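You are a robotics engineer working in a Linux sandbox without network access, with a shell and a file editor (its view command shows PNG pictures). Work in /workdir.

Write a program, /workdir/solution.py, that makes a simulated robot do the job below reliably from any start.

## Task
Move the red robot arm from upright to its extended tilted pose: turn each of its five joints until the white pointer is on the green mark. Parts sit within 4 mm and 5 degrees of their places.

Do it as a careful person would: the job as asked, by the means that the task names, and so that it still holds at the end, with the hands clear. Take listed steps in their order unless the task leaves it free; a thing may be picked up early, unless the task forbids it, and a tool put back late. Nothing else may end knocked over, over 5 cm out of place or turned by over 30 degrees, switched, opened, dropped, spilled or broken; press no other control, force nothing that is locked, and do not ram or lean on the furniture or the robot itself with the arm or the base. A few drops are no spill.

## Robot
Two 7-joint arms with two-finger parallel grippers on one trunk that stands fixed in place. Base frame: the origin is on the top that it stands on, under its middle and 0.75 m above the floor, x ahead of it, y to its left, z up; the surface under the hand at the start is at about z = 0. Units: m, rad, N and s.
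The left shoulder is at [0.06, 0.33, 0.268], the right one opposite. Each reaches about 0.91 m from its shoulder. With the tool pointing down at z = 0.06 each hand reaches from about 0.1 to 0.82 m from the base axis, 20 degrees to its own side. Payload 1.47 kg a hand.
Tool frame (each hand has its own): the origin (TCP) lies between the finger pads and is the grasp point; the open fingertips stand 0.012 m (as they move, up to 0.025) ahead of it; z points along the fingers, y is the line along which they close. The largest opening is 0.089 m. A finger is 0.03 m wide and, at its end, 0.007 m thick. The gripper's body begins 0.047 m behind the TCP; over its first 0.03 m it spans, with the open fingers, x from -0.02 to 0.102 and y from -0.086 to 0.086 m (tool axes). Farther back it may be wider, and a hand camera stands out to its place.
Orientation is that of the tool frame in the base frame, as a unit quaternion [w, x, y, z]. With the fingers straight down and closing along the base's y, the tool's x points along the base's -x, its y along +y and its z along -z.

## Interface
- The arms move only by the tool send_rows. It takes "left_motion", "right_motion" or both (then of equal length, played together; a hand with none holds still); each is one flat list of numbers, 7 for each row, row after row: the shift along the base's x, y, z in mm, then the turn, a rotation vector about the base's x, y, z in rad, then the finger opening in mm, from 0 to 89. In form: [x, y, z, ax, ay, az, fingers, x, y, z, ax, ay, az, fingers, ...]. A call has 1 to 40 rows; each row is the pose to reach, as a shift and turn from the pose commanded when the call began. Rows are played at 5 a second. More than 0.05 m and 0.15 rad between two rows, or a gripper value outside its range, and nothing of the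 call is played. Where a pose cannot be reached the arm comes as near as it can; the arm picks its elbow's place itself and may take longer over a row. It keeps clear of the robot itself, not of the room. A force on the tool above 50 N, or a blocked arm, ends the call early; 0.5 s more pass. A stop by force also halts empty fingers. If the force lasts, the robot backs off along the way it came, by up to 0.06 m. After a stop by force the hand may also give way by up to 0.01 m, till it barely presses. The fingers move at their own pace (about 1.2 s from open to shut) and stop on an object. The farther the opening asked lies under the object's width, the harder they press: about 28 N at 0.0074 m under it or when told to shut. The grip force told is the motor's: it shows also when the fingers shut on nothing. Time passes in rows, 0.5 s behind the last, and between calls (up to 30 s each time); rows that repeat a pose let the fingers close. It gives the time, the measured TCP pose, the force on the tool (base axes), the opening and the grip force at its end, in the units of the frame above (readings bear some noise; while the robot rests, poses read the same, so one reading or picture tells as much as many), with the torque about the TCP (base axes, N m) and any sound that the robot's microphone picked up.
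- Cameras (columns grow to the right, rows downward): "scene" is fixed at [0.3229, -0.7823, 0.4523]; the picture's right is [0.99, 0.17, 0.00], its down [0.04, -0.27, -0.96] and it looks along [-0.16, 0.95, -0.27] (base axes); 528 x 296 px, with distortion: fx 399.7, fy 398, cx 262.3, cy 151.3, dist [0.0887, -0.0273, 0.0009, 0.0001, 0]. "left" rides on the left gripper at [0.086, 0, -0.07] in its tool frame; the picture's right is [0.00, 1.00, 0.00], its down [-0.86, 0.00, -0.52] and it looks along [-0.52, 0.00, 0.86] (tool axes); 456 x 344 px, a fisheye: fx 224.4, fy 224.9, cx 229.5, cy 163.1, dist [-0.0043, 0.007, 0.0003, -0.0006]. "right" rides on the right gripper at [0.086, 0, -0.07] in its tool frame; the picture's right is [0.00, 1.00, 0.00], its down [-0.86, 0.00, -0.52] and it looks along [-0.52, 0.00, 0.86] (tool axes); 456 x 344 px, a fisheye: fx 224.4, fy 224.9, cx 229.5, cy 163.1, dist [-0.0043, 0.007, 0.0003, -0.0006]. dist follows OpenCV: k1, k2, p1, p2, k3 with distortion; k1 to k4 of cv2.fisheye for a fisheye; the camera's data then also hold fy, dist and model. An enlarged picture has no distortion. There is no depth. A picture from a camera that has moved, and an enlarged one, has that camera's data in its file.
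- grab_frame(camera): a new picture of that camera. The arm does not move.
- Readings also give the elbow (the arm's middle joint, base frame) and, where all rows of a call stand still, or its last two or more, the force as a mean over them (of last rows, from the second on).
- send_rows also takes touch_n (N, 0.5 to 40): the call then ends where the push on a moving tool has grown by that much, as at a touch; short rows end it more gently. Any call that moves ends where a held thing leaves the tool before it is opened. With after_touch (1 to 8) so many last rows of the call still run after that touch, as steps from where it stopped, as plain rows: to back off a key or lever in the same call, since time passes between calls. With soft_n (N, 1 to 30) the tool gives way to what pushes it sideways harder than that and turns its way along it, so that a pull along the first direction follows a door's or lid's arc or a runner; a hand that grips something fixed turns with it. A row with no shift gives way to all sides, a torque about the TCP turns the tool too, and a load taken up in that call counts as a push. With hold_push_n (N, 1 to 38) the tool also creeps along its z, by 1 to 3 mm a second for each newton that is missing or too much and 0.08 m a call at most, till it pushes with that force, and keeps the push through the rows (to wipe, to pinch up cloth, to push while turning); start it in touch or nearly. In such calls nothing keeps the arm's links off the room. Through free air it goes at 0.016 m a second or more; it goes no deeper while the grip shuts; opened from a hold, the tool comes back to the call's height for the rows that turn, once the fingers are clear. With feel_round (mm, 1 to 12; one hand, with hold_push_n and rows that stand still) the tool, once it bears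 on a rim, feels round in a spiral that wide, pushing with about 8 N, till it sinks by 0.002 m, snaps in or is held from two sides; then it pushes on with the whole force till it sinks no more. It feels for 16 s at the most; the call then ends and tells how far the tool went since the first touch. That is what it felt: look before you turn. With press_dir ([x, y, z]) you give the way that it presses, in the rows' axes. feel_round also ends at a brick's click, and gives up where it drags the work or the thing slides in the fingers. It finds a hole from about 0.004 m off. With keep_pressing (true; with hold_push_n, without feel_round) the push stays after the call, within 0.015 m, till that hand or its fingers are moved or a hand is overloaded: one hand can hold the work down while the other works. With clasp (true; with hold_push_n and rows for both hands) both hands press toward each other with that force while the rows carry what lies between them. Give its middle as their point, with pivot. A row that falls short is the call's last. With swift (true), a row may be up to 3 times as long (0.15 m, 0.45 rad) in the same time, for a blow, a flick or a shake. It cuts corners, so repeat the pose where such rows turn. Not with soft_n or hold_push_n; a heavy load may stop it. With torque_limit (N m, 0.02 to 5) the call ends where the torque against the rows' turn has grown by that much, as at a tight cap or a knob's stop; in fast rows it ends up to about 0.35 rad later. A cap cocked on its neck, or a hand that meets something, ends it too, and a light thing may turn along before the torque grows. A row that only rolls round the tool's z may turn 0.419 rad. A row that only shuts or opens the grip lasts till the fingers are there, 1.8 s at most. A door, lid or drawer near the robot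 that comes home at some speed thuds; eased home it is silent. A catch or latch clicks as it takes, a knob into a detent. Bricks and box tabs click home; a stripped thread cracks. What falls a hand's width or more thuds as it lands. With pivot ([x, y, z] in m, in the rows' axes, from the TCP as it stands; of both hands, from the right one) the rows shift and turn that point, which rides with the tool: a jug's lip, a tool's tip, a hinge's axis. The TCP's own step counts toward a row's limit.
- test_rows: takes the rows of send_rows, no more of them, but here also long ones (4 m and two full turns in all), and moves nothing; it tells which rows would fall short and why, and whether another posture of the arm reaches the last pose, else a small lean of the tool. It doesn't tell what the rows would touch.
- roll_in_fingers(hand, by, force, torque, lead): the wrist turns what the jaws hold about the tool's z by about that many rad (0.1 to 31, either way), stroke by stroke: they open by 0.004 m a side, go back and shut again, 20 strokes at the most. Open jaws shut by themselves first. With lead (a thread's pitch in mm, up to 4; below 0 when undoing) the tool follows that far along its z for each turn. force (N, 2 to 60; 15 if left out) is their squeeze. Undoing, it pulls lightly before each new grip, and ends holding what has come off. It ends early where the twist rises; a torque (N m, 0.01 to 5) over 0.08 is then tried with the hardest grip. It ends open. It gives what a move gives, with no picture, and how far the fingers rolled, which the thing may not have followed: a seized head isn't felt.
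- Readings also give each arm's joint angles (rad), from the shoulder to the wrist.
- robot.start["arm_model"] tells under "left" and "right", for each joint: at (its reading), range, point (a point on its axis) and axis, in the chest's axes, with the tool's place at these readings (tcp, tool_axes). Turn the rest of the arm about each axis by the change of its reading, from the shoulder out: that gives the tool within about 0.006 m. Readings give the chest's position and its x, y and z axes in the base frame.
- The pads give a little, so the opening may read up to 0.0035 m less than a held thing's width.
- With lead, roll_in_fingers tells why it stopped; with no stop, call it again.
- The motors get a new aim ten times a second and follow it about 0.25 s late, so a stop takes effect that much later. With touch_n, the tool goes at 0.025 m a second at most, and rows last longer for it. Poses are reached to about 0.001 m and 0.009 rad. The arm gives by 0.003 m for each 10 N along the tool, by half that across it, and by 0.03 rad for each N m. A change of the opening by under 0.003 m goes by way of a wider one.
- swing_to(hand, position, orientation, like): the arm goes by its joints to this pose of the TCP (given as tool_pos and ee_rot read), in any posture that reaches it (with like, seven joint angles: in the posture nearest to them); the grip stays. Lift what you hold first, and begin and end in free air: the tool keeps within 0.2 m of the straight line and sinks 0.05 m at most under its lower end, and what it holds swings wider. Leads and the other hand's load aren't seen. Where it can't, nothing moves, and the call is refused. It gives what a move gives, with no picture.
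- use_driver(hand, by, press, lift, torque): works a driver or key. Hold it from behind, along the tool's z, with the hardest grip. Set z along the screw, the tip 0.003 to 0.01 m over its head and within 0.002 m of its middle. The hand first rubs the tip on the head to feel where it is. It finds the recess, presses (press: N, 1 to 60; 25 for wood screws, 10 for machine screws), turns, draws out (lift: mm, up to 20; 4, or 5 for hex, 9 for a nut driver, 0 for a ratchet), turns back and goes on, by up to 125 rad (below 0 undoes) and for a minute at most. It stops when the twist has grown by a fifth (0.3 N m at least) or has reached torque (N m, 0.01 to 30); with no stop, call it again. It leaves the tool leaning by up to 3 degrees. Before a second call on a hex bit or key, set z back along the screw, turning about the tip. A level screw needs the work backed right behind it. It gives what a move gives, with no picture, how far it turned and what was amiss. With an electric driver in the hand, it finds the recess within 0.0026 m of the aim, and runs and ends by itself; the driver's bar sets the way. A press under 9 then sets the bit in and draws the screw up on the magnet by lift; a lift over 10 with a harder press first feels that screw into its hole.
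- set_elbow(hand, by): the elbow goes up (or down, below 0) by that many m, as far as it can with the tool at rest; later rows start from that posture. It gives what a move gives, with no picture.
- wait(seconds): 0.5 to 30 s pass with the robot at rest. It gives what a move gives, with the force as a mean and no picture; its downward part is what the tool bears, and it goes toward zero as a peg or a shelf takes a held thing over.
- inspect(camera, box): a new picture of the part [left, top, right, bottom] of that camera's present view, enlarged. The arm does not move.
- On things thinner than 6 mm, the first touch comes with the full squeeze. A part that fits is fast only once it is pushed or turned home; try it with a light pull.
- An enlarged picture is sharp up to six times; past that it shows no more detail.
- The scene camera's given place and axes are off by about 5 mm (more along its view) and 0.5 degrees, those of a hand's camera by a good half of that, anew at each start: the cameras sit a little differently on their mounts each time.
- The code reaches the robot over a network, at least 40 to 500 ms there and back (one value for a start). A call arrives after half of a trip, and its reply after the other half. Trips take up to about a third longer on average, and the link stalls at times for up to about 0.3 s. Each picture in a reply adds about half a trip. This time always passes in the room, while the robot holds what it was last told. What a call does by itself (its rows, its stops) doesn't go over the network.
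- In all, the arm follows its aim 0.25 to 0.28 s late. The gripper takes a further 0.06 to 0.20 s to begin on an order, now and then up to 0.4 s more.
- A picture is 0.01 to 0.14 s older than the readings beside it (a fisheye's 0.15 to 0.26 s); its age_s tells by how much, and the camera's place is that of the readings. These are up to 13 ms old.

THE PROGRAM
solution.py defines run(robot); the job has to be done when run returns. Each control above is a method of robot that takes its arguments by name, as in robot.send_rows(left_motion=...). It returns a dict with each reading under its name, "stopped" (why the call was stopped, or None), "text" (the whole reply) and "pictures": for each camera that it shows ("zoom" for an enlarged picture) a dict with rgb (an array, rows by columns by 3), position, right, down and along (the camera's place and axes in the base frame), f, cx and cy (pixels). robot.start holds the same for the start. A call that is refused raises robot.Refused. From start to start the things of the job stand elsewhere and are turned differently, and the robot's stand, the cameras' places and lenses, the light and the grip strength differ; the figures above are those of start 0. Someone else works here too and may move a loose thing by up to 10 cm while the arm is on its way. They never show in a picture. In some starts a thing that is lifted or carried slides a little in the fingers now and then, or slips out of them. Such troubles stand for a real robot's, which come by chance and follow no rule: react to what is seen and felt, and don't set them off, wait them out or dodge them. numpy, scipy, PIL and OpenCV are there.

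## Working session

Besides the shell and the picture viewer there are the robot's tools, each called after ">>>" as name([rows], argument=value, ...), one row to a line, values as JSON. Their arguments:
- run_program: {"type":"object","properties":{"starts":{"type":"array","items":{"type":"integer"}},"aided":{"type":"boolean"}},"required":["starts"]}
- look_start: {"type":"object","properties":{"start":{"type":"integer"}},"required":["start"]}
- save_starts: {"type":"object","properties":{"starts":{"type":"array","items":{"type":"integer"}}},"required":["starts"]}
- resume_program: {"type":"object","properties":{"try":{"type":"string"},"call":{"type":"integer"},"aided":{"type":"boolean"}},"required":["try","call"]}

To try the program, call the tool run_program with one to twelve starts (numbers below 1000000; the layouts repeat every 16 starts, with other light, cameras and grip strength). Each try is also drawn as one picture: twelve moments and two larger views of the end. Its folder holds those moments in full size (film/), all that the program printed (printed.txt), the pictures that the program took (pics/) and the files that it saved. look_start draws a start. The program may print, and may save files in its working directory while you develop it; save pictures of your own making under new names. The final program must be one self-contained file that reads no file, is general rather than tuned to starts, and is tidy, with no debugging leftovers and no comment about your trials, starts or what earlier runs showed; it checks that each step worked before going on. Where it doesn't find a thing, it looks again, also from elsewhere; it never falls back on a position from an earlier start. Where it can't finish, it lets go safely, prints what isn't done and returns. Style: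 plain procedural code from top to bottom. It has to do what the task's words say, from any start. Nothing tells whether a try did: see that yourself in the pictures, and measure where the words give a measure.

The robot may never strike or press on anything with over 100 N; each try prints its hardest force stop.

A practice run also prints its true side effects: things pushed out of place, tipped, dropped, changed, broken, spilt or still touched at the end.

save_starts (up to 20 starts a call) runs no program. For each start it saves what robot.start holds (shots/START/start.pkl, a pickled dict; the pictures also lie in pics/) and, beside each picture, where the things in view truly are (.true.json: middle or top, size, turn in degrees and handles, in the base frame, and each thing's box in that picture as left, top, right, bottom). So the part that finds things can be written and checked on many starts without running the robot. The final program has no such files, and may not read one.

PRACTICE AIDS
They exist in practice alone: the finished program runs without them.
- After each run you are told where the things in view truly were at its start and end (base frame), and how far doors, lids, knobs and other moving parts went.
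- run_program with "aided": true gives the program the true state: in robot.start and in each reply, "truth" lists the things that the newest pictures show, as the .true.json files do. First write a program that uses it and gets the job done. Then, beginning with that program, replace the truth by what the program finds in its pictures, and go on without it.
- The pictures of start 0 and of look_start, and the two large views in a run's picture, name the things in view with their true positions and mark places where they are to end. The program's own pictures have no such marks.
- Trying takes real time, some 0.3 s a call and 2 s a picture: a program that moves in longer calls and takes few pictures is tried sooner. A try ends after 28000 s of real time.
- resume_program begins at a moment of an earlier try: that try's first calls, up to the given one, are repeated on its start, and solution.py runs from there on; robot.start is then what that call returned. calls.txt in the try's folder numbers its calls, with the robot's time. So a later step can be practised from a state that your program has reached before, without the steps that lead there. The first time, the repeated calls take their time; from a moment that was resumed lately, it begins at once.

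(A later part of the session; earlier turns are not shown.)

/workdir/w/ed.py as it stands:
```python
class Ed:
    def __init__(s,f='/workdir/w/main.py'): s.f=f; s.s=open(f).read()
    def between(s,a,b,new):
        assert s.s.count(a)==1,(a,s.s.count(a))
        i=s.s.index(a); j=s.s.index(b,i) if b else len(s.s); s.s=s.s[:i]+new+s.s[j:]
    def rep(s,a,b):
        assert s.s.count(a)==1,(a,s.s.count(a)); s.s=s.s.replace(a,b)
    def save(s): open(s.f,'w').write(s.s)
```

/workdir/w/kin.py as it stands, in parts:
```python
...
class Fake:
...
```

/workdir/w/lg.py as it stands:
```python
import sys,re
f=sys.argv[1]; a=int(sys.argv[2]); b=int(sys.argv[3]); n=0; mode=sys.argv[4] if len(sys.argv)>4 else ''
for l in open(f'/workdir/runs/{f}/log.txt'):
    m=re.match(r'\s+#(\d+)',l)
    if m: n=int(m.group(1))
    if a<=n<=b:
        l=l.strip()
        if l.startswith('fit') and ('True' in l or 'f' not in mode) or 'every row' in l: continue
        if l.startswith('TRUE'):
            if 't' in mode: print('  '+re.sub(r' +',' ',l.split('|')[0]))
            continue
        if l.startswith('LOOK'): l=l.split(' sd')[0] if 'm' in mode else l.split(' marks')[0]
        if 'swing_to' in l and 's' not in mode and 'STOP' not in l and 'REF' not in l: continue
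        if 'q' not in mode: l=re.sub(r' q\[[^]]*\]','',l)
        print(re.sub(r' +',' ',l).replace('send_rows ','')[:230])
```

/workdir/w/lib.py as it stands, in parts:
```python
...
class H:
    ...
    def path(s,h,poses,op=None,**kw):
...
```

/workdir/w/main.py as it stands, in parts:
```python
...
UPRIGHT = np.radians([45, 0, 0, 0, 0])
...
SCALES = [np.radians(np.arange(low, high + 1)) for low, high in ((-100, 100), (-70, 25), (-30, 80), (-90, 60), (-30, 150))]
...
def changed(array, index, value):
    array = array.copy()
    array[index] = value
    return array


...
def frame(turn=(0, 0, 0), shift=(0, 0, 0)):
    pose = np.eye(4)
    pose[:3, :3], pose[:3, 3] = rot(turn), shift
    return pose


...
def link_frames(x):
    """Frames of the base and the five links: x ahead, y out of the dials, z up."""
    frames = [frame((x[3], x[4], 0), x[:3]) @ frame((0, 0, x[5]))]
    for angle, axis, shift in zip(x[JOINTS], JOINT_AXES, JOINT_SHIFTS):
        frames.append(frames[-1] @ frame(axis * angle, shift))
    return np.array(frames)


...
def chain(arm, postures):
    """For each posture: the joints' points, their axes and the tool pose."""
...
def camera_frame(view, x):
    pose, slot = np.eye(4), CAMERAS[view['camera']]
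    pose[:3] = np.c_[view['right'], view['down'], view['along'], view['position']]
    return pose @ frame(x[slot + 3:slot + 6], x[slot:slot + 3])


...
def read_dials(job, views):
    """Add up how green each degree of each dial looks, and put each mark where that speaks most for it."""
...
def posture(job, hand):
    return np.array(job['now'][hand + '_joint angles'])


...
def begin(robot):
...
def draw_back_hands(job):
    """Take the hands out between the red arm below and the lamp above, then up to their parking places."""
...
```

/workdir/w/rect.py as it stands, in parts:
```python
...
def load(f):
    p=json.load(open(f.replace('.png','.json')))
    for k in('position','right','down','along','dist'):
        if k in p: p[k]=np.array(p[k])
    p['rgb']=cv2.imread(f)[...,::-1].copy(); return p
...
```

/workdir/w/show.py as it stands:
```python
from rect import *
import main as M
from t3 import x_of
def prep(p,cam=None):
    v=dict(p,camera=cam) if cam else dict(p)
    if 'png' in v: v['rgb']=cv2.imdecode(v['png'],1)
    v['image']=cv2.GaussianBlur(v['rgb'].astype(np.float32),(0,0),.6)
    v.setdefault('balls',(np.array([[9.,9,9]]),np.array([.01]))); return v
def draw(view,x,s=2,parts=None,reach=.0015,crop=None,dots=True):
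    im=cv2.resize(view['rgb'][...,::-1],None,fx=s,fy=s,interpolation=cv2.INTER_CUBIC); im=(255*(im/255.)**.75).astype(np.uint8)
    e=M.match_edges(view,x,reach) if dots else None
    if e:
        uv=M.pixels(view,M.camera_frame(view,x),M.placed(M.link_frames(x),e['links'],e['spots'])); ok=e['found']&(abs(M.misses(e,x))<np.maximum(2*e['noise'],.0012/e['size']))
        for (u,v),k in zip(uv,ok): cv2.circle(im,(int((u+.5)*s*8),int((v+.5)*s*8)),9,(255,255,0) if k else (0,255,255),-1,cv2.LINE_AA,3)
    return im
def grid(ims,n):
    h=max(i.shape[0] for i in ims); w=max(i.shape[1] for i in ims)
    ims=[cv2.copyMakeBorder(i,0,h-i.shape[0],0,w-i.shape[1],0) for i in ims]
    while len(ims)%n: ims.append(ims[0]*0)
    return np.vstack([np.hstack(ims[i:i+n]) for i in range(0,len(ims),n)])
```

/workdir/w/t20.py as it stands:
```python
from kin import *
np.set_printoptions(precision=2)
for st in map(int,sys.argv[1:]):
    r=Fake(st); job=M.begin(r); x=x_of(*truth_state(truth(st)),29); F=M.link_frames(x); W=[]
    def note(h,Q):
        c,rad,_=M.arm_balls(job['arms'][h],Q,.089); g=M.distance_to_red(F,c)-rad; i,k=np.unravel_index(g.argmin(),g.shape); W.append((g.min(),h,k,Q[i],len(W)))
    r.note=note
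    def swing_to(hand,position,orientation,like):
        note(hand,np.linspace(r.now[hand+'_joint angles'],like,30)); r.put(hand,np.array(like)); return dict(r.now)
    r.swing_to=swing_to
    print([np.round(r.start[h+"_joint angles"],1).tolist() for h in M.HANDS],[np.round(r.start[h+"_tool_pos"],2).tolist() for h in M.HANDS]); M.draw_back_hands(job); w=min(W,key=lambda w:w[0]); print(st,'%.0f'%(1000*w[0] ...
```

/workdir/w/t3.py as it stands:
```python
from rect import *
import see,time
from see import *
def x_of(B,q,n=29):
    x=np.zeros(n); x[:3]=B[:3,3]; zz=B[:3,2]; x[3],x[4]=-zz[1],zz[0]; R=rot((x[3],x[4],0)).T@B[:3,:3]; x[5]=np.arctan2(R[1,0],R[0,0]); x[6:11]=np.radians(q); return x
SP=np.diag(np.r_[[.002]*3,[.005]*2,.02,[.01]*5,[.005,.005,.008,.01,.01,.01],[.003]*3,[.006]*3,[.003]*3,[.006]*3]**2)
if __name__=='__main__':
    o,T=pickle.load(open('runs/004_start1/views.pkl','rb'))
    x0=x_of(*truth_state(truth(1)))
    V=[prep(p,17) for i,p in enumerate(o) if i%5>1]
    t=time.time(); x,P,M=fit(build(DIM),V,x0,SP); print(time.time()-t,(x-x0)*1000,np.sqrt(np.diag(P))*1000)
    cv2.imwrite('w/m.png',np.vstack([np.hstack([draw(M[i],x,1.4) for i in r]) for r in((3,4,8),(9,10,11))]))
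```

```bash
cd /workdir && grep -n "^MEMORY" w/main.py && (python w/kin.py 0 1 2 3 4 5 6 7 31 > /tmp/k1.txt 2>&1 & python w/kin.py 8 9 10 11 12 13 14 15 > /tmp/k2.txt 2>&1; wait; cat /tmp/k1.txt /tmp/k2.txt | cut -c1-260); python w/t20.py 31 47 63 15 26 42 | grep -v '^\['
```

```text
31:MEMORY = 8  # the most weight that earlier looks at a dial keep against a new one
0: l0.2 l0.2 l0.1 T4 | l0.2 T4 | l0.0 T0 | r0.0 T3 | l0.2 T1 | l0.1 T2 | l0.0 err 0.0 worst [ 11.6 100.    9.3] rows 468 elb 4 short 0 20s
1: l0.0 l0.3 r0.1 T4 | r0.8 T4 | r0.9 T0 | r0.0 T3 | r0.1 T1 | r0.6 T2 | l0.0 err 0.0 worst [ 11.6 100.    8.1] rows 538 elb 7 short 0 24s
2: l0.0 l0.4 l0.4 T4 | l0.5 T4 | l0.3 T0 | l0.3 T3 | l0.1 T1 | l0.6 T2 | l0.5 err 0.0 worst [19.9 91.9  8.9] rows 402 elb 3 short 0 21s
3: l0.0 l0.0 r0.6 T4 | l0.2 T4 | l0.3 T0 | l0.3 T3 | l0.3 T1 | l0.0 T2 | l0.0 err 0.0 worst [ 15.5 100.    8.7] rows 496 elb 6 short 0 18s
4: r0.1 r0.0 r0.5 T0 | r0.3 l0.2 T4 | r0.2 T4 | r0.2 T3 | r0.1 T2 | rX r0.7 T1 | r0.0 err 0.0 worst [11.6 32.7  3. ] rows 631 elb 4 short 0 20s
5: l0.0 l0.3 r0.3 T4 | l0.2 T4 | l0.0 T0 | l0.1 T3 | l0.3 T1 | l0.4 T2 | l0.3 err 0.0 worst [ 15.5 100.    6.4] rows 516 elb 4 short 0 24s
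6: r0.1 r0.0 r0.1 T4 | r0.3 T4 | r0.2 T0 | r0.3 T3 | r0.7 T1 | r0.0 T2 | r0.2 err 0.0 worst [ 11.6 100.    8.2] rows 428 elb 2 short 0 20s
7: l0.0 l0.4 l0.0 T4 | l0.2 T4 | l0.1 T0 | l0.1 T3 | l0.1 T1 | l0.3 T2 | l0.2 err 0.0 worst [ 19.9 100.   10.1] rows 385 elb 3 short 1 29s
31: r0.1 r0.0 l0.5 T4 | l0.1 T4 | l0.1 T0 | r0.3 T3 | l0.4 T1 | l0.1 T2 | r0.0 err 0.0 worst [18.3 16.6  7.9] rows 528 elb 4 short 0 23s
8: l0.0 l0.1 l0.6 T4 | l0.2 T4 | l0.1 T0 | l0.1 T3 | l0.1 T1 | l0.5 T2 | l0.0 err 0.0 worst [15.5 59.1 10.7] rows 383 elb 3 short 1 21s
9: l0.0 l0.1 l0.3 T4 | l0.1 T4 | l0.2 T0 | l0.2 T3 | l0.1 T1 | l0.0 T2 | l0.0 err 0.0 worst [19.9 57.5 11.6] rows 374 elb 4 short 1 21s
10: r0.1 r0.0 r0.0 T4 | l0.5 T4 | l0.0 T0 | l0.2 T3 | l0.1 T1 | l0.3 T2 | l0.2 err 0.0 worst [15.5 94.5  8.1] rows 408 elb 3 short 0 18s
11: l0.2 l0.0 l0.2 T4 | l0.1 T4 | l0.0 T0 | l0.0 T3 | l0.0 T1 | l0.0 T2 | l0.8 err 0.0 worst [ 22.6 100.    8.6] rows 430 elb 6 short 0 19s
12: l0.2 l0.3 l0.4 T0 | l0.5 l0.2 T4 | r0.0 T4 | r0.2 T3 | l0.4 T1 | l0.7 T2 | l0.2 err 0.0 worst [12.2 78.8  8.5] rows 635 elb 3 short 0 23s
13: l0.8 l0.0 r0.3 T4 | l0.2 T4 | l0.0 T0 | l0.1 T3 | l0.3 T1 | l0.2 T2 | l0.1 err 0.0 worst [ 15.5 100.    9.4] rows 515 elb 4 short 0 25s
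14: l0.0 l0.1 r0.1 T4 | r0.0 T4 | r0.0 T0 | r0.4 T3 | r0.1 T1 | r0.2 T2 | r0.4 err 0.0 worst [ 15.5 100.    8.1] rows 457 elb 4 short 0 23s
15: r0.1 r0.0 l0.5 T4 | l0.1 T4 | l0.1 T0 | r0.3 T3 | l0.4 T1 | l0.1 T2 | r0.0 err 0.0 worst [18.3 16.4  7.9] rows 517 elb 4 short 0 22s
31 5 right 5 [-0.34 -0.27  0.1   2.02  0.03  1.39  2.8 ] 0 [5, 16, 75, 115]
47 49 right 4 [ 0.78 -1.03 -0.31  2.41 -0.27  1.74 -1.95] 0 [49, 50, 80, 115]
63 55 right 2 [ 1.25 -0.79 -0.7   2.2  -0.47  1.59 -2.37] 0 [55, 55, 115, 115]
15 55 right 2 [ 1.28 -0.88 -0.66  2.12 -0.5   1.76 -2.35] 0 [55, 55, 79, 115]
26 71 right 4 [ 0.87 -1.05 -0.35  2.4  -0.3   1.76 -2.28] 0 [71, 71, 115, 115]
42 71 right 4 [ 0.89 -1.06 -0.36  2.4  -0.32  1.76 -2.14] 0 [71, 72, 115, 115]
```

```bash
cd /workdir && cat > w/t23.py <<'E'
from kin import *
np.set_printoptions(precision=2)
for st in map(int,sys.argv[1:]):
    r=Fake(st); job=M.begin(r); p=r.play
    def play(kw):
        h,Q,op,ok=p(kw); print(st,h,ok,r.now[h+'_joint angles'],Q[len(Q)//2],Q[-1]); return h,Q,op,ok
    r.play=play
    M.draw_back_hands(job)
E
python w/t23.py 7 8 9 14 2
```

```text
7 left False [-0.66 -0.61  0.36  2.27  0.2   1.45  2.75] [-1.04 -0.98  0.54  2.3   0.45  1.73  3.03] [-1.09 -1.02  0.41  1.98  0.41  2.1   3.03]
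7 right True [ 0.82  0.14  0.08  1.57 -0.01  1.44 -2.24] [ 0.7  -0.68 -0.1   2.29 -0.06  1.53 -2.48] [ 0.64 -0.83 -0.2   2.02 -0.16  1.93 -2.66]
8 left False [-0.67 -0.52  0.44  2.21  0.22  1.42  2.83] [-1.25 -1.03  0.66  2.23  0.57  1.79  3.03] [-1.19 -1.06  0.42  1.98  0.44  2.14  3.03]
8 right True [ 0.66 -0.23  0.    1.98  0.    1.38 -2.48] [ 0.57 -0.71 -0.09  2.31 -0.06  1.54 -2.36] [ 0.53 -0.81 -0.16  2.03 -0.12  1.92 -2.49]
9 left False [-0.82 -0.47  0.3   1.96  0.14  1.63  2.61] [-0.78 -0.89  0.38  2.34  0.29  1.65  3.03] [-0.9  -0.96  0.38  2.    0.35  2.04  3.03]
9 right True [ 0.47  0.13  0.21  1.51 -0.03  1.5  -2.45] [ 0.4  -0.55  0.06  2.21  0.03  1.48 -2.44] [ 0.35 -0.8  -0.09  2.03 -0.07  1.91 -2.62]
14 right True [-1.02 -0.52  0.51  2.15  0.25  1.46  2.55] [-0.82 -0.89  0.41  2.33  0.32  1.66  2.27] [-0.77 -0.92  0.35  2.    0.3   2.01  2.37]
14 left True [ 0.66  0.21  0.07  1.46 -0.02  1.48 -2.41] [ 0.55 -0.55 -0.03  2.21 -0.02  1.48 -2.83] [ 0.49 -0.81 -0.14  2.03 -0.11  1.92 -3.  ]
2 left True [ 0.88 -0.77 -0.47  2.07 -0.33  1.77 -2.67] [ 0.96 -1.04 -0.42  2.37 -0.37  1.75 -2.95] [ 0.98 -0.9  -0.32  2.01 -0.28  1.99 -2.95]
2 right True [ 0.68  0.25  0.07  1.39 -0.02  1.5  -2.39] [ 0.6  -0.55 -0.06  2.21 -0.03  1.48 -2.4 ] [ 0.53 -0.81 -0.16  2.03 -0.13  1.92 -2.58]
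```

```bash
cd /workdir/w && python - <<'E'
from ed import Ed
e=Ed()
e.rep('''        (x, y, _), roll = job['aim'][hand][:3, 3], posture(job, hand)[6]
        aside = .3 if hand == 'left' else -.3
        unwound = job['aim'][hand] @ frame((0, 0, np.clip(roll, -2.2, 2.2) - roll))
''','''        (x, y, _), now = job['aim'][hand][:3, 3], posture(job, hand)
        aside = .3 if hand == 'left' else -.3
        unwound = chain(job['arms'][hand], changed(now, 6, np.clip(now[6], -2.2, 2.2))[None])[2][0]
''')
e.save()
E
cd ..; python w/t23.py 7 8 9 14 2 31 13; cat solution.py
```

```text
7 left True [-0.66 -0.61  0.36  2.27  0.2   1.45  2.75] [-0.48 -0.8   0.27  2.33  0.19  1.59  2.3 ] [-0.45 -0.85  0.25  2.02  0.2   1.95  2.38]
7 right True [ 0.82  0.14  0.08  1.57 -0.01  1.44 -2.24] [ 0.7  -0.68 -0.1   2.29 -0.06  1.53 -2.48] [ 0.64 -0.83 -0.2   2.02 -0.16  1.93 -2.66]
8 left True [-0.67 -0.52  0.44  2.21  0.22  1.42  2.83] [-0.49 -0.72  0.31  2.28  0.2   1.55  2.25] [-0.45 -0.85  0.25  2.02  0.2   1.95  2.3 ]
8 right True [ 0.66 -0.23  0.    1.98  0.    1.38 -2.48] [ 0.57 -0.71 -0.09  2.31 -0.06  1.54 -2.36] [ 0.53 -0.81 -0.16  2.03 -0.12  1.92 -2.49]
9 left True [-0.82 -0.47  0.3   1.96  0.14  1.63  2.61] [-0.63 -0.85  0.3   2.35  0.22  1.62  2.32] [-0.59 -0.88  0.3   2.01  0.25  1.97  2.43]
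9 right True [ 0.47  0.13  0.21  1.51 -0.03  1.5  -2.45] [ 0.4  -0.55  0.06  2.21  0.03  1.48 -2.44] [ 0.35 -0.8  -0.09  2.03 -0.07  1.91 -2.62]
14 right True [-1.02 -0.52  0.51  2.15  0.25  1.46  2.55] [-0.82 -0.89  0.41  2.33  0.32  1.66  2.27] [-0.77 -0.92  0.35  2.    0.3   2.01  2.37]
14 left True [ 0.66  0.21  0.07  1.46 -0.02  1.48 -2.41] [ 0.58 -0.56 -0.06  2.21 -0.03  1.48 -2.4 ] [ 0.52 -0.81 -0.16  2.03 -0.12  1.92 -2.57]
2 left True [ 0.88 -0.77 -0.47  2.07 -0.33  1.77 -2.67] [ 0.69 -0.96 -0.31  2.38 -0.25  1.68 -2.19] [ 0.71 -0.84 -0.23  2.02 -0.19  1.94 -2.18]
2 right True [ 0.68  0.25  0.07  1.39 -0.02  1.5  -2.39] [ 0.6  -0.55 -0.06  2.21 -0.03  1.48 -2.4 ] [ 0.53 -0.81 -0.16  2.03 -0.13  1.92 -2.58]
31 right True [-0.35 -0.27  0.11  2.03  0.03  1.39  2.89] [-0.24 -0.58  0.09  2.23  0.05  1.49  2.28] [-0.19 -0.81  0.14  2.03  0.11  1.92  2.4 ]
31 left True [ 0.77 -0.23  0.08  1.76  0.02  1.61 -2.29] [ 0.68 -0.78 -0.1   2.34 -0.07  1.57 -2.45] [ 0.63 -0.83 -0.2   2.02 -0.16  1.93 -2.61]
13 left True [ 1.65 -0.65 -0.9   1.94 -0.49  1.63 -2.31] [ 1.33 -1.06 -0.55  2.31 -0.49  1.8  -2.12] [ 1.3  -0.99 -0.4   1.99 -0.38  2.07 -2.14]
13 right True [ 0.81 -0.26 -0.14  1.9  -0.04  1.5  -2.47] [ 0.69 -0.79 -0.2   2.34 -0.14  1.58 -2.32] [ 0.66 -0.83 -0.21  2.02 -0.17  1.93 -2.42]
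import sys; sys.path.insert(0,'/workdir/w')
from dev import run
```

>>> run_program(starts=[31,44,36,51], aided=true)

```text
start 31: the program ran to its end; ended at 360 s after 194 calls; force stops 0; side effects: none; picture: runs/019_start31/film.png
truly, at the start (base frame, m): robot arm middle [0.217, -0.058, 0.051], turned 30.0 degrees; upper door latch middle [0.429, -0.565, 0.184], turned to 0.0 degrees (shut 0.0, open 90.0); forearm middle [0.225, -0.117, 0.271], turned to -0.4 degrees (shut -30.0, open 80.0); upper arm middle [0.216, -0.057, 0.21], turned to -0.0 degrees (shut -70.0, open 25.0); wrist middle [0.184, -0.187, 0.27], turned to -0.1 degrees (shut -90.0, open 60.0); computer side door middle [0.562, -0.572, 0.106], turned to 0.0 degrees (shut 0.0, open 50.0); monitor middle [0.624, -0.173, 0.347], turned to 0.0 degrees (shut -12.0, open 12.0); right arrow key middle [0.472, -0.356, 0.03], slid to -0.0 (shut 0.0, open 0.004); down arrow key middle [0.472, -0.337, 0.03], slid to -0.0 (shut 0.0, open 0.004); up arrow key middle [0.491, -0.337, 0.032], slid to -0.0 (shut 0.0, open 0.004); page down key middle [0.529, -0.355, 0.034], slid to -0.0 (shut 0.0, open 0.004); lamp arm middle [0.692, -0.496, 0.517], turned to 0.0 degrees (shut -10.0, open 30.0); page up key middle [0.548, -0.355, 0.036], slid to -0.0 (shut 0.0, open 0.004); left arrow key middle [0.472, -0.318, 0.03], slid to -0.0 (shut 0.0, open 0.004); end key middle [0.529, -0.336, 0.034], slid to -0.0 (shut 0.0, open 0.004); arm turret middle [0.198, -0.053, 0.121], turned to 45.0 degrees (shut -100.0, open 100.0)
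truly, at the end (base frame, m): robot arm middle [0.217, -0.058, 0.051], turned 30.0 degrees; forearm middle [0.122, -0.142, 0.264], turned to 50.0 degrees (shut -30.0, open 80.0); wrist middle [0.048, -0.162, 0.274], turned to -54.7 degrees (shut -90.0, open 60.0); upper door latch middle [0.429, -0.565, 0.184], turned to 0.0 degrees (shut 0.0, open 90.0); gripper middle [0.015, -0.181, 0.244], turned to 91.7 degrees (shut -30.0, open 150.0); upper arm middle [0.183, -0.077, 0.198], turned to -33.8 degrees (shut -70.0, open 25.0); monitor power button middle [0.602, -0.403, 0.213], slid to -0.0 (shut 0.0, open 0.002); monitor middle [0.624, -0.173, 0.347], turned to 0.0 degrees (shut -12.0, open 12.0)
truly, parts that move: upper door latch turns from 0 (shut) to 90 (open) degrees: 0 at the start, 0 to 0 on the way, 0 at the end; forearm turns from -30 (shut) to 80 (open) degrees: -0.4 at the start, -0.4 to 50 on the way, 50 at the end; upper arm turns from -70 (shut) to 25 (open) degrees: -0 at the start, -34.1 to -0 on the way, -33.8 at the end; wrist turns from -90 (shut) to 60 (open) degrees: -0.1 at the start, -54.7 to -0.1 on the way, -54.7 at the end; computer side door turns from 0 (shut) to 50 (open) degrees: 0 at the start, 0 to 0 on the way, 0 at the end; monitor turns from -12 (shut) to 12 (open) degrees: 0 at the start, 0 to 0 on the way, 0 at the end; right arrow key slides from 0 (shut) to 4 (open) mm: -0 at the start, -0 to -0 on the way, -0 at the end; down arrow key slides from 0 (shut) to 4 (open) mm: -0 at the start, -0 to -0 on the way, -0 at the end
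ORDER 4 4 0 3 1 2 room 44
cpu 51 wall 408
['LOOK True b [217.5 -57.4  16.6] tilt [-0.2 -0.1] yaw 210.8 q [  0.8 -34.   50.6 -54.9  91.8] marks [  0.  -35.   50.  -55.   90.5] [2 2 2 2 2] sd [0.4 0.2 0.2 0.3 1.1]']

start 44: the program ran to its end; ended at 345 s after 206 calls; force stops 0; side effects: none; picture: runs/019_start44/film.png
truly, at the start (base frame, m): robot arm middle [0.161, -0.013, 0.05], turned 71.0 degrees; gripper middle [0.225, -0.178, 0.271], turned to -0.0 degrees (shut -30.0, open 150.0); wrist middle [0.205, -0.134, 0.271], turned to -0.2 degrees (shut -90.0, open 60.0); forearm middle [0.191, -0.054, 0.271], turned to -0.3 degrees (shut -30.0, open 80.0); monitor middle [0.574, -0.023, 0.347], turned to 0.0 degrees (shut -12.0, open 12.0); upper door latch middle [0.379, -0.415, 0.184], turned to 0.0 degrees (shut 0.0, open 90.0); upper arm middle [0.149, -0.014, 0.208], turned to -0.5 degrees (shut -70.0, open 25.0); right arrow key middle [0.422, -0.206, 0.03], slid to -0.0 (shut 0.0, open 0.004); down arrow key middle [0.422, -0.187, 0.03], slid to -0.0 (shut 0.0, open 0.004); left arrow key middle [0.422, -0.168, 0.03], slid to -0.0 (shut 0.0, open 0.004); up arrow key middle [0.441, -0.187, 0.032], slid to -0.0 (shut 0.0, open 0.004); right ctrl key middle [0.422, -0.141, 0.03], slid to -0.0 (shut 0.0, open 0.004); menu key middle [0.422, -0.118, 0.03], slid to -0.0 (shut 0.0, open 0.004); right shift key middle [0.441, -0.127, 0.032], slid to -0.0 (shut 0.0, open 0.004); ctrl key middle [0.421, 0.121, 0.03], slid to -0.0 (shut 0.0, open 0.004); page down key middle [0.479, -0.205, 0.034], slid to -0.0 (shut 0.0, open 0.004)
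truly, at the end (base frame, m): robot arm middle [0.156, 0.016, 0.049], turned 78.0 degrees; upper door latch middle [0.379, -0.415, 0.184], turned to 0.0 degrees (shut 0.0, open 90.0); wrist middle [0.105, -0.179, 0.267], turned to -55.0 degrees (shut -90.0, open 60.0); gripper middle [0.098, -0.216, 0.235], turned to 90.7 degrees (shut -30.0, open 150.0); forearm middle [0.141, -0.112, 0.261], turned to 49.1 degrees (shut -30.0, open 80.0); monitor power button middle [0.552, -0.252, 0.213], slid to -0.0 (shut 0.0, open 0.002)
truly, parts that move: gripper turns from -30 (shut) to 150 (open) degrees: -0 at the start, -0.3 to 90.7 on the way, 90.7 at the end; wrist turns from -90 (shut) to 60 (open) degrees: -0.2 at the start, -55 to -0.2 on the way, -55 at the end; forearm turns from -30 (shut) to 80 (open) degrees: -0.3 at the start, -0.9 to 49.1 on the way, 49.1 at the end; monitor turns from -12 (shut) to 12 (open) degrees: 0 at the start, 0 to 0 on the way, 0 at the end; upper door latch turns from 0 (shut) to 90 (open) degrees: 0 at the start, 0 to 0 on the way, 0 at the end; upper arm turns from -70 (shut) to 25 (open) degrees: -0.5 at the start, -34 to -0.5 on the way, -33.9 at the end; right arrow key slides from 0 (shut) to 4 (open) mm: -0 at the start, -0 to -0 on the way, -0 at the end; down arrow key slides from 0 (shut) to 4 (open) mm: -0 at the start, -0 to -0 on the way, -0 at the end
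PUSH left [43.4 33.8 21. ] [-1.  -0.3  0. ] 0.028 total [0. 0.] 0.0 room -13
PUSH left [43.4 33.8 21. ] [-1.  -0.3  0. ] 0.028 total [-5.3 17.9] 5.3 room 5
PUSH left [53.1 14.2 21. ] [-1.  -0.3  0. ] 0.018 total [-6.1 29.2] 7.3 room 17
ORDER 4 4 3 1 2 room 17
cpu 65 wall 423
['LOOK True b [158.6  16.6  15.9] tilt [ 0.3 -3.2] yaw 258.1 q [  0.2 -33.8  48.9 -54.6  91.2] marks [  0.  -34.5  49.5 -54.   90. ] [2 2 2 2 2] sd [0.3 0.2 0.2 0.3 0.9]']

start 36: the program ran to its end; ended at 519 s after 279 calls; force stops 0; side effects: none; picture: runs/019_start36/film.png
truly, at the start (base frame, m): robot arm middle [0.227, 0.045, 0.05], turned 10.0 degrees; forearm middle [0.208, -0.014, 0.268], turned to -0.4 degrees (shut -30.0, open 80.0); upper arm middle [0.221, 0.045, 0.209], turned to -0.8 degrees (shut -70.0, open 25.0); wrist middle [0.145, -0.066, 0.265], turned to -0.2 degrees (shut -90.0, open 60.0); monitor middle [0.624, 0.027, 0.347], turned to 0.0 degrees (shut -12.0, open 12.0); arm turret middle [0.21, 0.056, 0.119], turned to 45.7 degrees (shut -100.0, open 100.0); gripper middle [0.117, -0.105, 0.263], turned to -0.0 degrees (shut -30.0, open 150.0); system key middle [0.472, -0.044, 0.03], slid to -0.0 (shut 0.0, open 0.004); right alt key middle [0.472, -0.02, 0.03], slid to -0.0 (shut 0.0, open 0.004); menu key middle [0.472, -0.068, 0.03], slid to -0.0 (shut 0.0, open 0.004); right ctrl key middle [0.472, -0.091, 0.03], slid to -0.0 (shut 0.0, open 0.004); slash key middle [0.491, -0.041, 0.032], slid to -0.0 (shut 0.0, open 0.004); dot key middle [0.491, -0.022, 0.032], slid to -0.0 (shut 0.0, open 0.004); right shift key middle [0.491, -0.077, 0.032], slid to -0.0 (shut 0.0, open 0.004); comma key middle [0.491, -0.003, 0.032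], slid to -0.0 (shut 0.0, open 0.004); left arrow key middle [0.472, -0.118, 0.03], slid to -0.0 (shut 0.0, open 0.004)
truly, at the end (base frame, m): robot arm middle [0.238, 0.038, 0.05], turned 18.0 degrees; upper door latch middle [0.429, -0.365, 0.184], turned to 0.0 degrees (shut 0.0, open 90.0); forearm middle [0.119, -0.023, 0.257], turned to 48.2 degrees (shut -30.0, open 80.0)
truly, parts that move: forearm turns from -30 (shut) to 80 (open) degrees: -0.4 at the start, -0.6 to 48.3 on the way, 48.2 at the end; upper arm turns from -70 (shut) to 25 (open) degrees: -0.8 at the start, -34.5 to -0.8 on the way, -34.5 at the end; wrist turns from -90 (shut) to 60 (open) degrees: -0.2 at the start, -55.3 to -0.2 on the way, -50.5 at the end; monitor turns from -12 (shut) to 12 (open) degrees: 0 at the start, 0 to 0 on the way, 0 at the end; arm turret turns from -100 (shut) to 100 (open) degrees: 45.7 at the start, -0.6 to 45.7 on the way, -0.6 at the end; gripper turns from -30 (shut) to 150 (open) degrees: -0 at the start, -0 to 92.4 on the way, 90 at the end; system key slides from 0 (shut) to 4 (open) mm: -0 at the start, -0 to -0 on the way, -0 at the end; right alt key slides from 0 (shut) to 4 (open) mm: -0 at the start, -0 to -0 on the way, -0 at the end
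PUSH right [ 33.8 -43.4  21. ] [-0.3  1.   0. ] 0.028 total [11.4 -7.6] 8.5 room 21
ORDER 4 4 3 2 1 room 21
ORDER 3 room 18
ORDER 3 room 18
ORDER 4 room 17
cpu 71 wall 595
['LOOK True b [238.   37.5  15.3] tilt [-0.  -1.4] yaw 197.9 q [ -0.4 -34.7  48.7 -50.7  90.4] marks [  0.  -35.   49.5 -52.5  90. ] [2 2 2 2 2] sd [0.4 0.2 0.2 0.3 1.2]']

start 51: the program ran to its end; ended at 359 s after 200 calls; force stops 0; side effects: none; picture: runs/019_start51/film.png
truly, at the start (base frame, m): robot arm middle [0.213, 0.09, 0.051], turned -138.0 degrees; gripper middle [0.224, 0.271, 0.27], turned to -0.0 degrees (shut -30.0, open 150.0); wrist middle [0.22, 0.223, 0.27], turned to -0.1 degrees (shut -90.0, open 60.0); forearm middle [0.194, 0.146, 0.271], turned to -0.4 degrees (shut -30.0, open 80.0); monitor middle [0.624, 0.127, 0.347], turned to 0.0 degrees (shut -12.0, open 12.0); upper arm middle [0.214, 0.09, 0.21], turned to -0.0 degrees (shut -70.0, open 25.0); upper door latch middle [0.429, -0.265, 0.184], turned to 0.0 degrees (shut 0.0, open 90.0); left arrow key middle [0.472, -0.018, 0.03], slid to -0.0 (shut 0.0, open 0.004); up arrow key middle [0.491, -0.037, 0.032], slid to -0.0 (shut 0.0, open 0.004); down arrow key middle [0.472, -0.037, 0.03], slid to -0.0 (shut 0.0, open 0.004); right ctrl key middle [0.472, 0.009, 0.03], slid to -0.0 (shut 0.0, open 0.004); right arrow key middle [0.472, -0.056, 0.03], slid to -0.0 (shut 0.0, open 0.004); right shift key middle [0.491, 0.023, 0.032], slid to -0.0 (shut 0.0, open 0.004); delete key middle [0.529, -0.017, 0.034], slid to -0.0 (shut 0.0, open 0.004); enter key middle [0.51, 0.018, 0.033], slid to -0.0 (shut 0.0, open 0.004); end key middle [0.529, -0.036, 0.034], slid to -0.0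 (shut 0.0, open 0.004)
truly, at the end (base frame, m): robot arm middle [0.213, 0.09, 0.051], turned -138.0 degrees; wrist middle [0.362, 0.222, 0.271], turned to -56.7 degrees (shut -90.0, open 60.0); forearm middle [0.293, 0.19, 0.263], turned to 49.0 degrees (shut -30.0, open 80.0); gripper middle [0.39, 0.245, 0.238], turned to 92.4 degrees (shut -30.0, open 150.0); upper door latch middle [0.429, -0.265, 0.184], turned to 0.0 degrees (shut 0.0, open 90.0); upper arm middle [0.243, 0.114, 0.198], turned to -34.1 degrees (shut -70.0, open 25.0); lamp head middle [0.434, -0.098, 0.678], turned to 0.0 degrees (shut -25.0, open 25.0)
truly, parts that move: gripper turns from -30 (shut) to 150 (open) degrees: -0 at the start, -0.2 to 92.4 on the way, 92.4 at the end; wrist turns from -90 (shut) to 60 (open) degrees: -0.1 at the start, -56.7 to 1.8 on the way, -56.7 at the end; forearm turns from -30 (shut) to 80 (open) degrees: -0.4 at the start, -2.2 to 49.2 on the way, 49 at the end; monitor turns from -12 (shut) to 12 (open) degrees: 0 at the start, 0 to 0 on the way, 0 at the end; upper arm turns from -70 (shut) to 25 (open) degrees: -0 at the start, -34.1 to -0 on the way, -34.1 at the end; upper door latch turns from 0 (shut) to 90 (open) degrees: 0 at the start, 0 to 0 on the way, 0 at the end; left arrow key slides from 0 (shut) to 4 (open) mm: -0 at the start, -0 to -0 on the way, -0 at the end; up arrow key slides from 0 (shut) to 4 (open) mm: -0 at the start, -0 to -0 on the way, -0 at the end
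ORDER 4 4 0 3 1 2 room 195
ORDER 3 room 195
cpu 47 wall 397
['LOOK True b [213.   89.1  17.1] tilt [0. 0.] yaw 41.5 q [ -0.2 -34.1  49.1 -56.6  92. ] marks [  0.  -34.5  51.  -55.   91.5] [2 2 2 2 2] sd [0.3 0.2 0.2 0.3 1. ]']
```

```bash
cd /workdir && python w/lg.py 019_start36 0 400 mt | grep -E 'LOOK|TURN|ORDER|PUSH|STOP|TRUE|care' | cut -c1-170 | tail -62
```

```text
ORDER 4 4 3 2 1 room 21
TURN 4 error 90.4
LOOK True b [238.9 37.9 14.7] tilt [ 0.1 -1.5] yaw 198.2 q [-0.2 -1. -0.1 -0.6 -0.1] marks [ 0. -35. 49.5 -53.5 90.5] [2 2 2 1 2]
  TRUE b [239.6 37.9 15.1] tilt [ 0. -1.5] yaw -161.7 q [-0.2 -0.8 -0.5 -0.4 -0. ] 
LOOK True b [238.8 37.6 14.9] tilt [ 0.1 -1.5] yaw 198.2 q [-0.2 -1. 0.2 -1. 44.9] marks [ 0. -35. 49.5 -53.5 91.5] [2 2 2 1 2]
  TRUE b [239.7 37.9 15. ] tilt [ 0. -1.6] yaw -161.8 q [-0.1 -0.8 -0.2 -0.6 45.4] 
TURNED 4 True [ 0.2 -34. 49.3 -52.5 46.6]
TURN 4 error 46.6
LOOK True b [239.2 37.6 14.8] tilt [ 0. -1.5] yaw 198.3 q [-0.1 -0.9 -0. -0.8 45. ] marks [ 0. -35. 49.5 -53.5 91.5] [2 2 2 1 2]
  TRUE b [239.7 37.9 15. ] tilt [ 0. -1.6] yaw -161.8 q [-0.1 -0.8 -0.2 -0.6 45.4] 
LOOK True b [239.2 37.7 14.8] tilt [-0. -1.5] yaw 198.3 q [-0.2 -0.9 -0.3 -0.4 91.5] marks [ 0. -35. 49.5 -53.5 91.5] [2 2 2 1 2]
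  TRUE b [239.7 37.9 15. ] tilt [ 0.1 -1.6] yaw -161.8 q [-0.3 -0.8 -0.4 -0.3 91.4] 
TURNED 4 True [ 0.2 -34.1 49.8 -53.1 0. ]
TURN 3 error -53.1
care 0.8
care 0.6
care 0.6
care 0.3
LOOK True b [239.2 37.7 14.6] tilt [ 0. -1.5] yaw 198.2 q [-0.1 -0.9 -0.3 -0.5 91.5] marks [ 0. -35. 49.5 -53.5 91.5] [2 2 2 1 2]
  TRUE b [239.7 37.9 15. ] tilt [ 0.1 -1.6] yaw -161.8 q [-0.3 -0.8 -0.4 -0.3 91.4] 
LOOK True b [239.2 37.9 14.5] tilt [ 0. -1.5] yaw 198.0 q [ -0.3 -0.9 -0.3 -54.8 91.6] marks [ 0. -35. 49.5 -53.5 91.5] [2 2 2 1 2]
  TRUE b [239.6 37.9 15.1] tilt [ 0. -1.5] yaw -161.5 q [ -0.5 -0.9 -0.5 -54.9 91.8] 
TURNED 3 True [ 0.3 -34.1 49.8 1.3 -0.1]
LOOK True b [239.2 37.9 14.7] tilt [-0. -1.5] yaw 198.3 q [ -0.6 -0.8 -0.2 -54.7 91.6] marks [ 0. -35. 49.5 -53.5 90.5] [2 2 2 1 2]
  TRUE b [239.6 37.9 15.1] tilt [ 0. -1.5] yaw -161.5 q [ -0.5 -0.9 -0.5 -54.9 91.8] 
LOOK True b [239. 37.8 15. ] tilt [ 0. -1.5] yaw 198.4 q [ -0.6 -0.8 -0.2 -54.7 91.7] marks [ 0. -35. 49.5 -53.5 90.5] [2 2 2 2 2]
  TRUE b [239.6 37.9 15.1] tilt [ 0. -1.5] yaw -161.5 q [ -0.5 -0.9 -0.5 -54.9 91.8] 
TURN 2 error 49.7
LOOK True b [239.2 38. 14.9] tilt [-0. -1.5] yaw 198.3 q [ -0.6 -0.9 -0.2 -54.7 91.6] marks [ 0. -35. 49.5 -53.5 90.5] [2 2 2 2 2]
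  TRUE b [239.6 37.9 15.1] tilt [ 0. -1.5] yaw -161.5 q [ -0.5 -0.9 -0.5 -54.9 91.8] 
LOOK True b [239.1 37.7 14.9] tilt [-0.1 -1.5] yaw 198.4 q [ -0.3 -1. 48.9 -55.1 91.5] marks [ 0. -35. 49.5 -53.5 90.5] [2 2 2 2 2]
  TRUE b [238.8 37.8 14.9] tilt [ 0. -1.4] yaw -161.7 q [ -0.3 -0.8 48.3 -55. 91.8] 
TURNED 2 True [ 0.3 -34. 0.6 1.6 -1. ]
TURN 1 error -34.0
LOOK True b [238.6 37.8 15. ] tilt [-0.1 -1.4] yaw 198.3 q [ -0.1 -1.1 48.9 -55.1 91.5] marks [ -0.5 -35. 49.5 -51.5 90.5] [2 2 2 2 2]
  TRUE b [238.8 37.8 14.9] tilt [ 0. -1.4] yaw -161.7 q [ -0.3 -0.8 48.3 -55. 91.8] 
LOOK True b [238.2 37.8 15. ] tilt [ 0.1 -1.5] yaw 198.0 q [ -0.3 -34.6 48.4 -54.6 91.5] marks [ -0.5 -35. 49.5 -52. 90.5] [2 2 2 2 2]
  TRUE b [239.1 37.9 15.1] tilt [ 0.1 -1.5] yaw -161.9 q [ -0.4 -34.5 48.2 -55.3 91.8] 
TURNED 1 True [-0.2 -0.4 1.1 2.6 -1. ]
ORDER 3 room 18
TURN 3 error 2.6
LOOK True b [238.5 37.6 15.2] tilt [ 0. -1.4] yaw 197.9 q [ -0.2 -34.5 48.6 -55.1 91.6] marks [ -0.5 -35. 49.5 -52. 90. ] [2 2 2 2 2]
  TRUE b [239.1 37.9 15.1] tilt [ 0.1 -1.5] yaw -161.9 q [ -0.4 -34.5 48.2 -55.3 91.8] 
LOOK True b [238.4 37.4 15.1] tilt [ 0. -1.5] yaw 197.9 q [ -0.3 -34.6 48.8 -50.5 91.8] marks [ -0.5 -35. 49.5 -52.5 90. ] [2 2 2 2 2]
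  TRUE b [239.2 37.8 15. ] tilt [-0. -1.5] yaw -161.7 q [ -0.5 -34.5 48.2 -50.1 92.1] 
TURNED 3 True [-0.2 -0.4 0.7 -2. -1.8]
ORDER 3 room 18
TURN 3 error -2.0
LOOK True b [238.5 37.5 15.1] tilt [ 0. -1.4] yaw 197.9 q [ -0.3 -34.6 48.8 -50.5 91.9] marks [ -0.5 -35. 49.5 -52.5 90. ] [2 2 2 2 2]
  TRUE b [239.2 37.8 15. ] tilt [-0. -1.5] yaw -161.7 q [ -0.5 -34.5 48.2 -50.1 92.1] 
LOOK True b [238.4 37.5 15.1] tilt [ 0. -1.5] yaw 197.8 q [ -0.3 -34.7 48.8 -51.7 92. ] marks [ -0.5 -35. 49.5 -52.5 90. ] [2 2 2 2 2]
  TRUE b [239.2 38. 15. ] tilt [ 0. -1.6] yaw -161.7 q [ -0.5 -34.5 48.2 -51.4 92.2] 
TURNED 3 True [-0.2 -0.3 0.7 -0.8 -2. ]
ORDER 4 room 17
TURN 4 error -2.0
LOOK True b [238.4 37.4 15.1] tilt [ 0. -1.4] yaw 197.8 q [ -0.3 -34.6 48.8 -51.8 92.1] marks [ -0.5 -35. 49.5 -52.5 90. ] [2 2 2 2 2]
  TRUE b [239.2 38. 15. ] tilt [ 0. -1.6] yaw -161.7 q [ -0.5 -34.5 48.2 -51.4 92.2] 
LOOK True b [238.4 37.6 15.1] tilt [ 0. -1.4] yaw 197.8 q [ -0.3 -34.7 48.9 -50.9 90.4] marks [ -0.5 -35. 49.5 -52.5 90. ] [2 2 2 2 2]
  TRUE b [239.4 38.1 15. ] tilt [ 0. -1.6] yaw -161.6 q [ -0.6 -34.5 48.2 -50.5 90. ] 
TURNED 4 True [-0.2 -0.3 0.6 -1.6 -0.4]
LOOK True b [238. 37.5 15.3] tilt [-0. -1.4] yaw 197.9 q [ -0.4 -34.7 48.7 -50.7 90.4] marks [ 0. -35. 49.5 -52.5 90. ] [2 2 2 2 2]
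  TRUE b [239.4 38.1 15. ] tilt [ 0. -1.6] yaw -161.6 q [ -0.6 -34.5 48.2 -50.5 90. ] 
```

View /workdir/runs/019_start36/film.png

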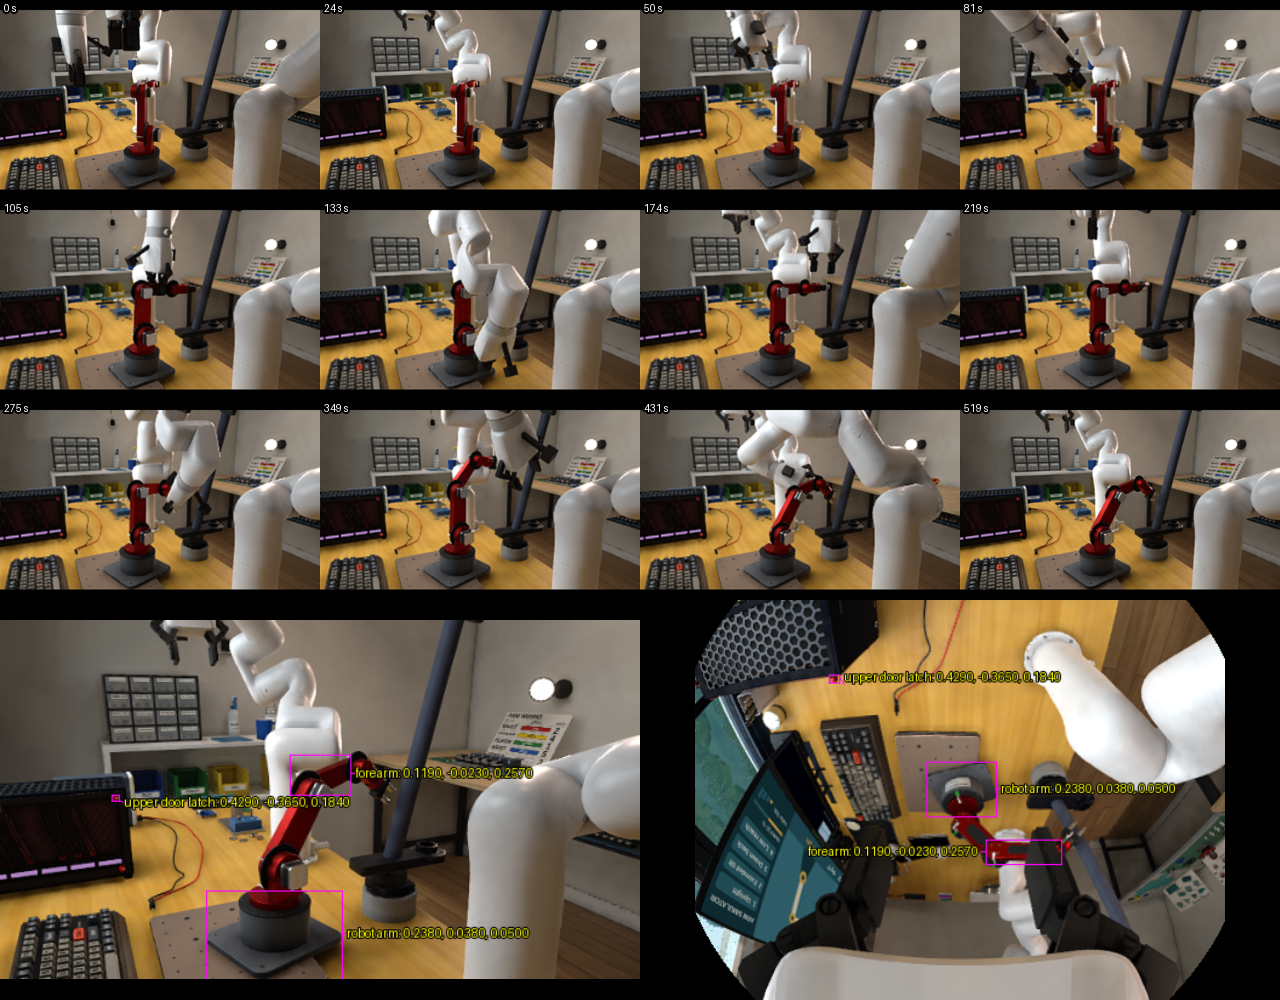

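```bash
cd /workdir && cat w/t17.py; cat > w/t24.py <<'E'
from show import *
import sys
np.set_printoptions(precision=1,suppress=True,linewidth=250)
run,j,tr=sys.argv[1],int(sys.argv[2]),float(sys.argv[3])
sel=abs(np.degrees(M.SCALES[j])-tr)<14.5
for n,e in enumerate(pickle.load(open(f'runs/{run}/log.pkl','rb'))):
    if e['ok'] and e['reaches'][0]<.01:
        for k,v in enumerate(e['views']):
            job=dict(dials=[np.zeros((2,len(s))) for s in M.SCALES],marks=M.UPRIGHT.copy(),glimpsed=np.zeros(5,bool),read=np.zeros(5,bool),x=e['x'])
            M.read_dials(job,[prep(v)]); g,w=job['dials'][j][:,sel]
            if w.max()>.3: print('%2d %d %-5s q %5.1f w %.1f'%(n,k,v['camera'],np.degrees(e['x'][6+j]),w.max()),''.join('.' if b<.15*w.max() else str(int(9.4*a/b)) for a,b in zip(g,w)))
print(' '*25+' '*6+'^'+' '*7+'|'+' '*7+'^')
E
python w/t24.py 019_start36 3 -55
```

```text
from show import *
import sys
np.set_printoptions(precision=1,suppress=True,linewidth=250)
run,j,t=sys.argv[1],int(sys.argv[2]),float(sys.argv[3]); ims=[]
sel=abs(np.degrees(M.SCALES[j])-t)<16
for n,e in enumerate(pickle.load(open(f'runs/{run}/log.pkl','rb'))):
    if e['ok'] and e['reaches'][0]<.01:
        for v in e['views']:
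            job=dict(x=e['x'],dials=[np.zeros((2,len(s))) for s in M.SCALES],marks=M.UPRIGHT.copy(),glimpsed=np.zeros(5,bool),read=np.zeros(5,bool))
            v=prep(v); M.read_dials(job,[v]); g,w=job['dials'][j]
            if w[sel].sum()>8 and len(ims)<12:
                print(n,v['camera'][0],'%3.0f'%w[sel].mean(),''.join(str(int(9.9*a/b)) if b>.05 else '.' for a,b in zip(g[sel],w[sel])))
                uv=M.pixels(v,M.camera_frame(v,e['x']),M.dial_points(e['x'],j,np.radians([t-6,t,t+6.]))).reshape(-1,2); c=uv.mean(0); r=max(12,np.ptp(uv,axis=0).max()*1.6); s=100/r
                im=cv2.warpAffine(v['rgb'][...,::-1],np.array([[s,0,100-s*c[0]],[0,s,100-s*c[1]]]),(200,200),flags=cv2.INTER_CUBIC)
                for p in uv: cv2.circle(im,tuple(((p-c)*s+100).astype(int)),1,(255,0,255),-1)
                ims.append(im)
cv2.imwrite('/tmp/m.png',grid(ims,6))
 1 1 right q  -0.1 w 1.9 .................999999600000
 2 1 right q  -0.2 w 2.9 .................999999100000
 3 0 right q  -0.1 w 1.5 ..........0899999999999984000
 3 1 right q  -0.1 w 0.6 ..........0138977899999987410
 5 1 right q  -0.2 w 2.1 ...............99999820000000
 6 1 right q  -0.6 w 1.9 ...............99999500000000
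10 0 left  q  -1.0 w 1.8 ...............99999966400000
15 1 right q -54.7 w 0.7 0000....................94000
16 1 right q -54.7 w 0.5 00000001357888888765420000000
19 0 left  q -55.1 w 4.9 00000000000079999999999999830
20 0 left  q -54.6 w 5.2 00000000049999999999999940000
21 0 left  q -55.1 w 0.7 ..............789944310000000
22 0 left  q -50.5 w 0.7 ..................42000000000
23 0 left  q -50.5 w 0.7 ..................33100000000
24 0 left  q -51.7 w 0.7 .................442100000000
25 0 left  q -51.8 w 0.7 .................552100000000
26 0 left  q -50.9 w 0.9 .................888631000000
27 1 left  q -50.7 w 2.4 00000001999999999999999830000
                               ^       |       ^
```

```bash
cd /workdir && python w/t17.py 019_start36 3 -55 && python - <<'E'
import sys; sys.path.insert(0,'/workdir/w')
from show import *
L=pickle.load(open('runs/019_start36/log.pkl','rb'))
for n in (3,19,20,27):
    e=L[n]; F=M.link_frames(e['x'])[4]
    for v in e['views'][:2]:
        c=M.camera_frame(v,e['x']); d=(c[:3,3]-F[:3,3])@F[:3,:3]; print(n,v['camera'],v.get('model'),v['f'],np.round(d/np.linalg.norm(d),2),'%.3f'%np.linalg.norm(d), 'err', np.round((M.link_frames(e['x'])[4][:3,3]-M.link_frames(e['true'])[4][:3,3])*1000,1), v.get('age_s'))
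E
cat w/show.py
```

```text
1 r   1 ..................9999996000000
2 r   1 ..................9999991000000
3 r   1 ...........09999999999999840000
5 r   1 ...0000000002799999998300000000
6 r   1 .....00148999999999996000000000
10 l   1 ................999999774000000
16 r   0 0000000013578899888754210000000
19 l   4 0000000000000799999999999998300
20 l   4 0000000000599999999999999400000
21 l   0 ...............7999543100000000
24 l   0 ..................5521000000000
25 l   0 ..................5521000000000
3 right None 645.2 [-0.08  0.31  0.95] 0.193 err [-0.4 -1.1 -1.5] 0.172
3 right None 386.8 [-0.08  0.31  0.95] 0.193 err [-0.4 -1.1 -1.5] 0.176
19 left fisheye 224.4 [-0.79  0.32  0.53] 0.107 err [-0.7 -0.   0.4] 0.177
19 left None 465.6 [-0.79  0.32  0.53] 0.107 err [-0.7 -0.   0.4] 0.172
20 left fisheye 224.4 [-0.77  0.33  0.54] 0.105 err [-1.1 -0.3 -0. ] 0.161
20 left None 465.6 [-0.77  0.33  0.54] 0.105 err [-1.1 -0.3 -0. ] 0.166
27 left None 496.3 [-0.59  0.81  0.01] 0.254 err [-1.1  0.2  1.3] 0.16
27 left None 361.5 [-0.59  0.81  0.01] 0.254 err [-1.1  0.2  1.3] 0.179
from rect import *
import main as M
from t3 import x_of
def prep(p,cam=None):
    v=dict(p,camera=cam) if cam else dict(p)
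    if 'png' in v: v['rgb']=cv2.imdecode(v['png'],1)
    v['image']=cv2.GaussianBlur(v['rgb'].astype(np.float32),(0,0),.6)
    v.setdefault('balls',(np.array([[9.,9,9]]),np.array([.01]))); return v
def draw(view,x,s=2,parts=None,reach=.0015,crop=None,dots=True):
    im=cv2.resize(view['rgb'][...,::-1],None,fx=s,fy=s,interpolation=cv2.INTER_CUBIC); im=(255*(im/255.)**.75).astype(np.uint8)
    e=M.match_edges(view,x,reach) if dots else None
    if e:
        uv=M.pixels(view,M.camera_frame(view,x),M.placed(M.link_frames(x),e['links'],e['spots'])); ok=e['found']&(abs(M.misses(e,x))<np.maximum(2*e['noise'],.0012/e['size']))
        for (u,v),k in zip(uv,ok): cv2.circle(im,(int((u+.5)*s*8),int((v+.5)*s*8)),9,(255,255,0) if k else (0,255,255),-1,cv2.LINE_AA,3)
    return im
def grid(ims,n):
    h=max(i.shape[0] for i in ims); w=max(i.shape[1] for i in ims)
    ims=[cv2.copyMakeBorder(i,0,h-i.shape[0],0,w-i.shape[1],0) for i in ims]
    while len(ims)%n: ims.append(ims[0]*0)
    return np.vstack([np.hstack(ims[i:i+n]) for i in range(0,len(ims),n)])
```

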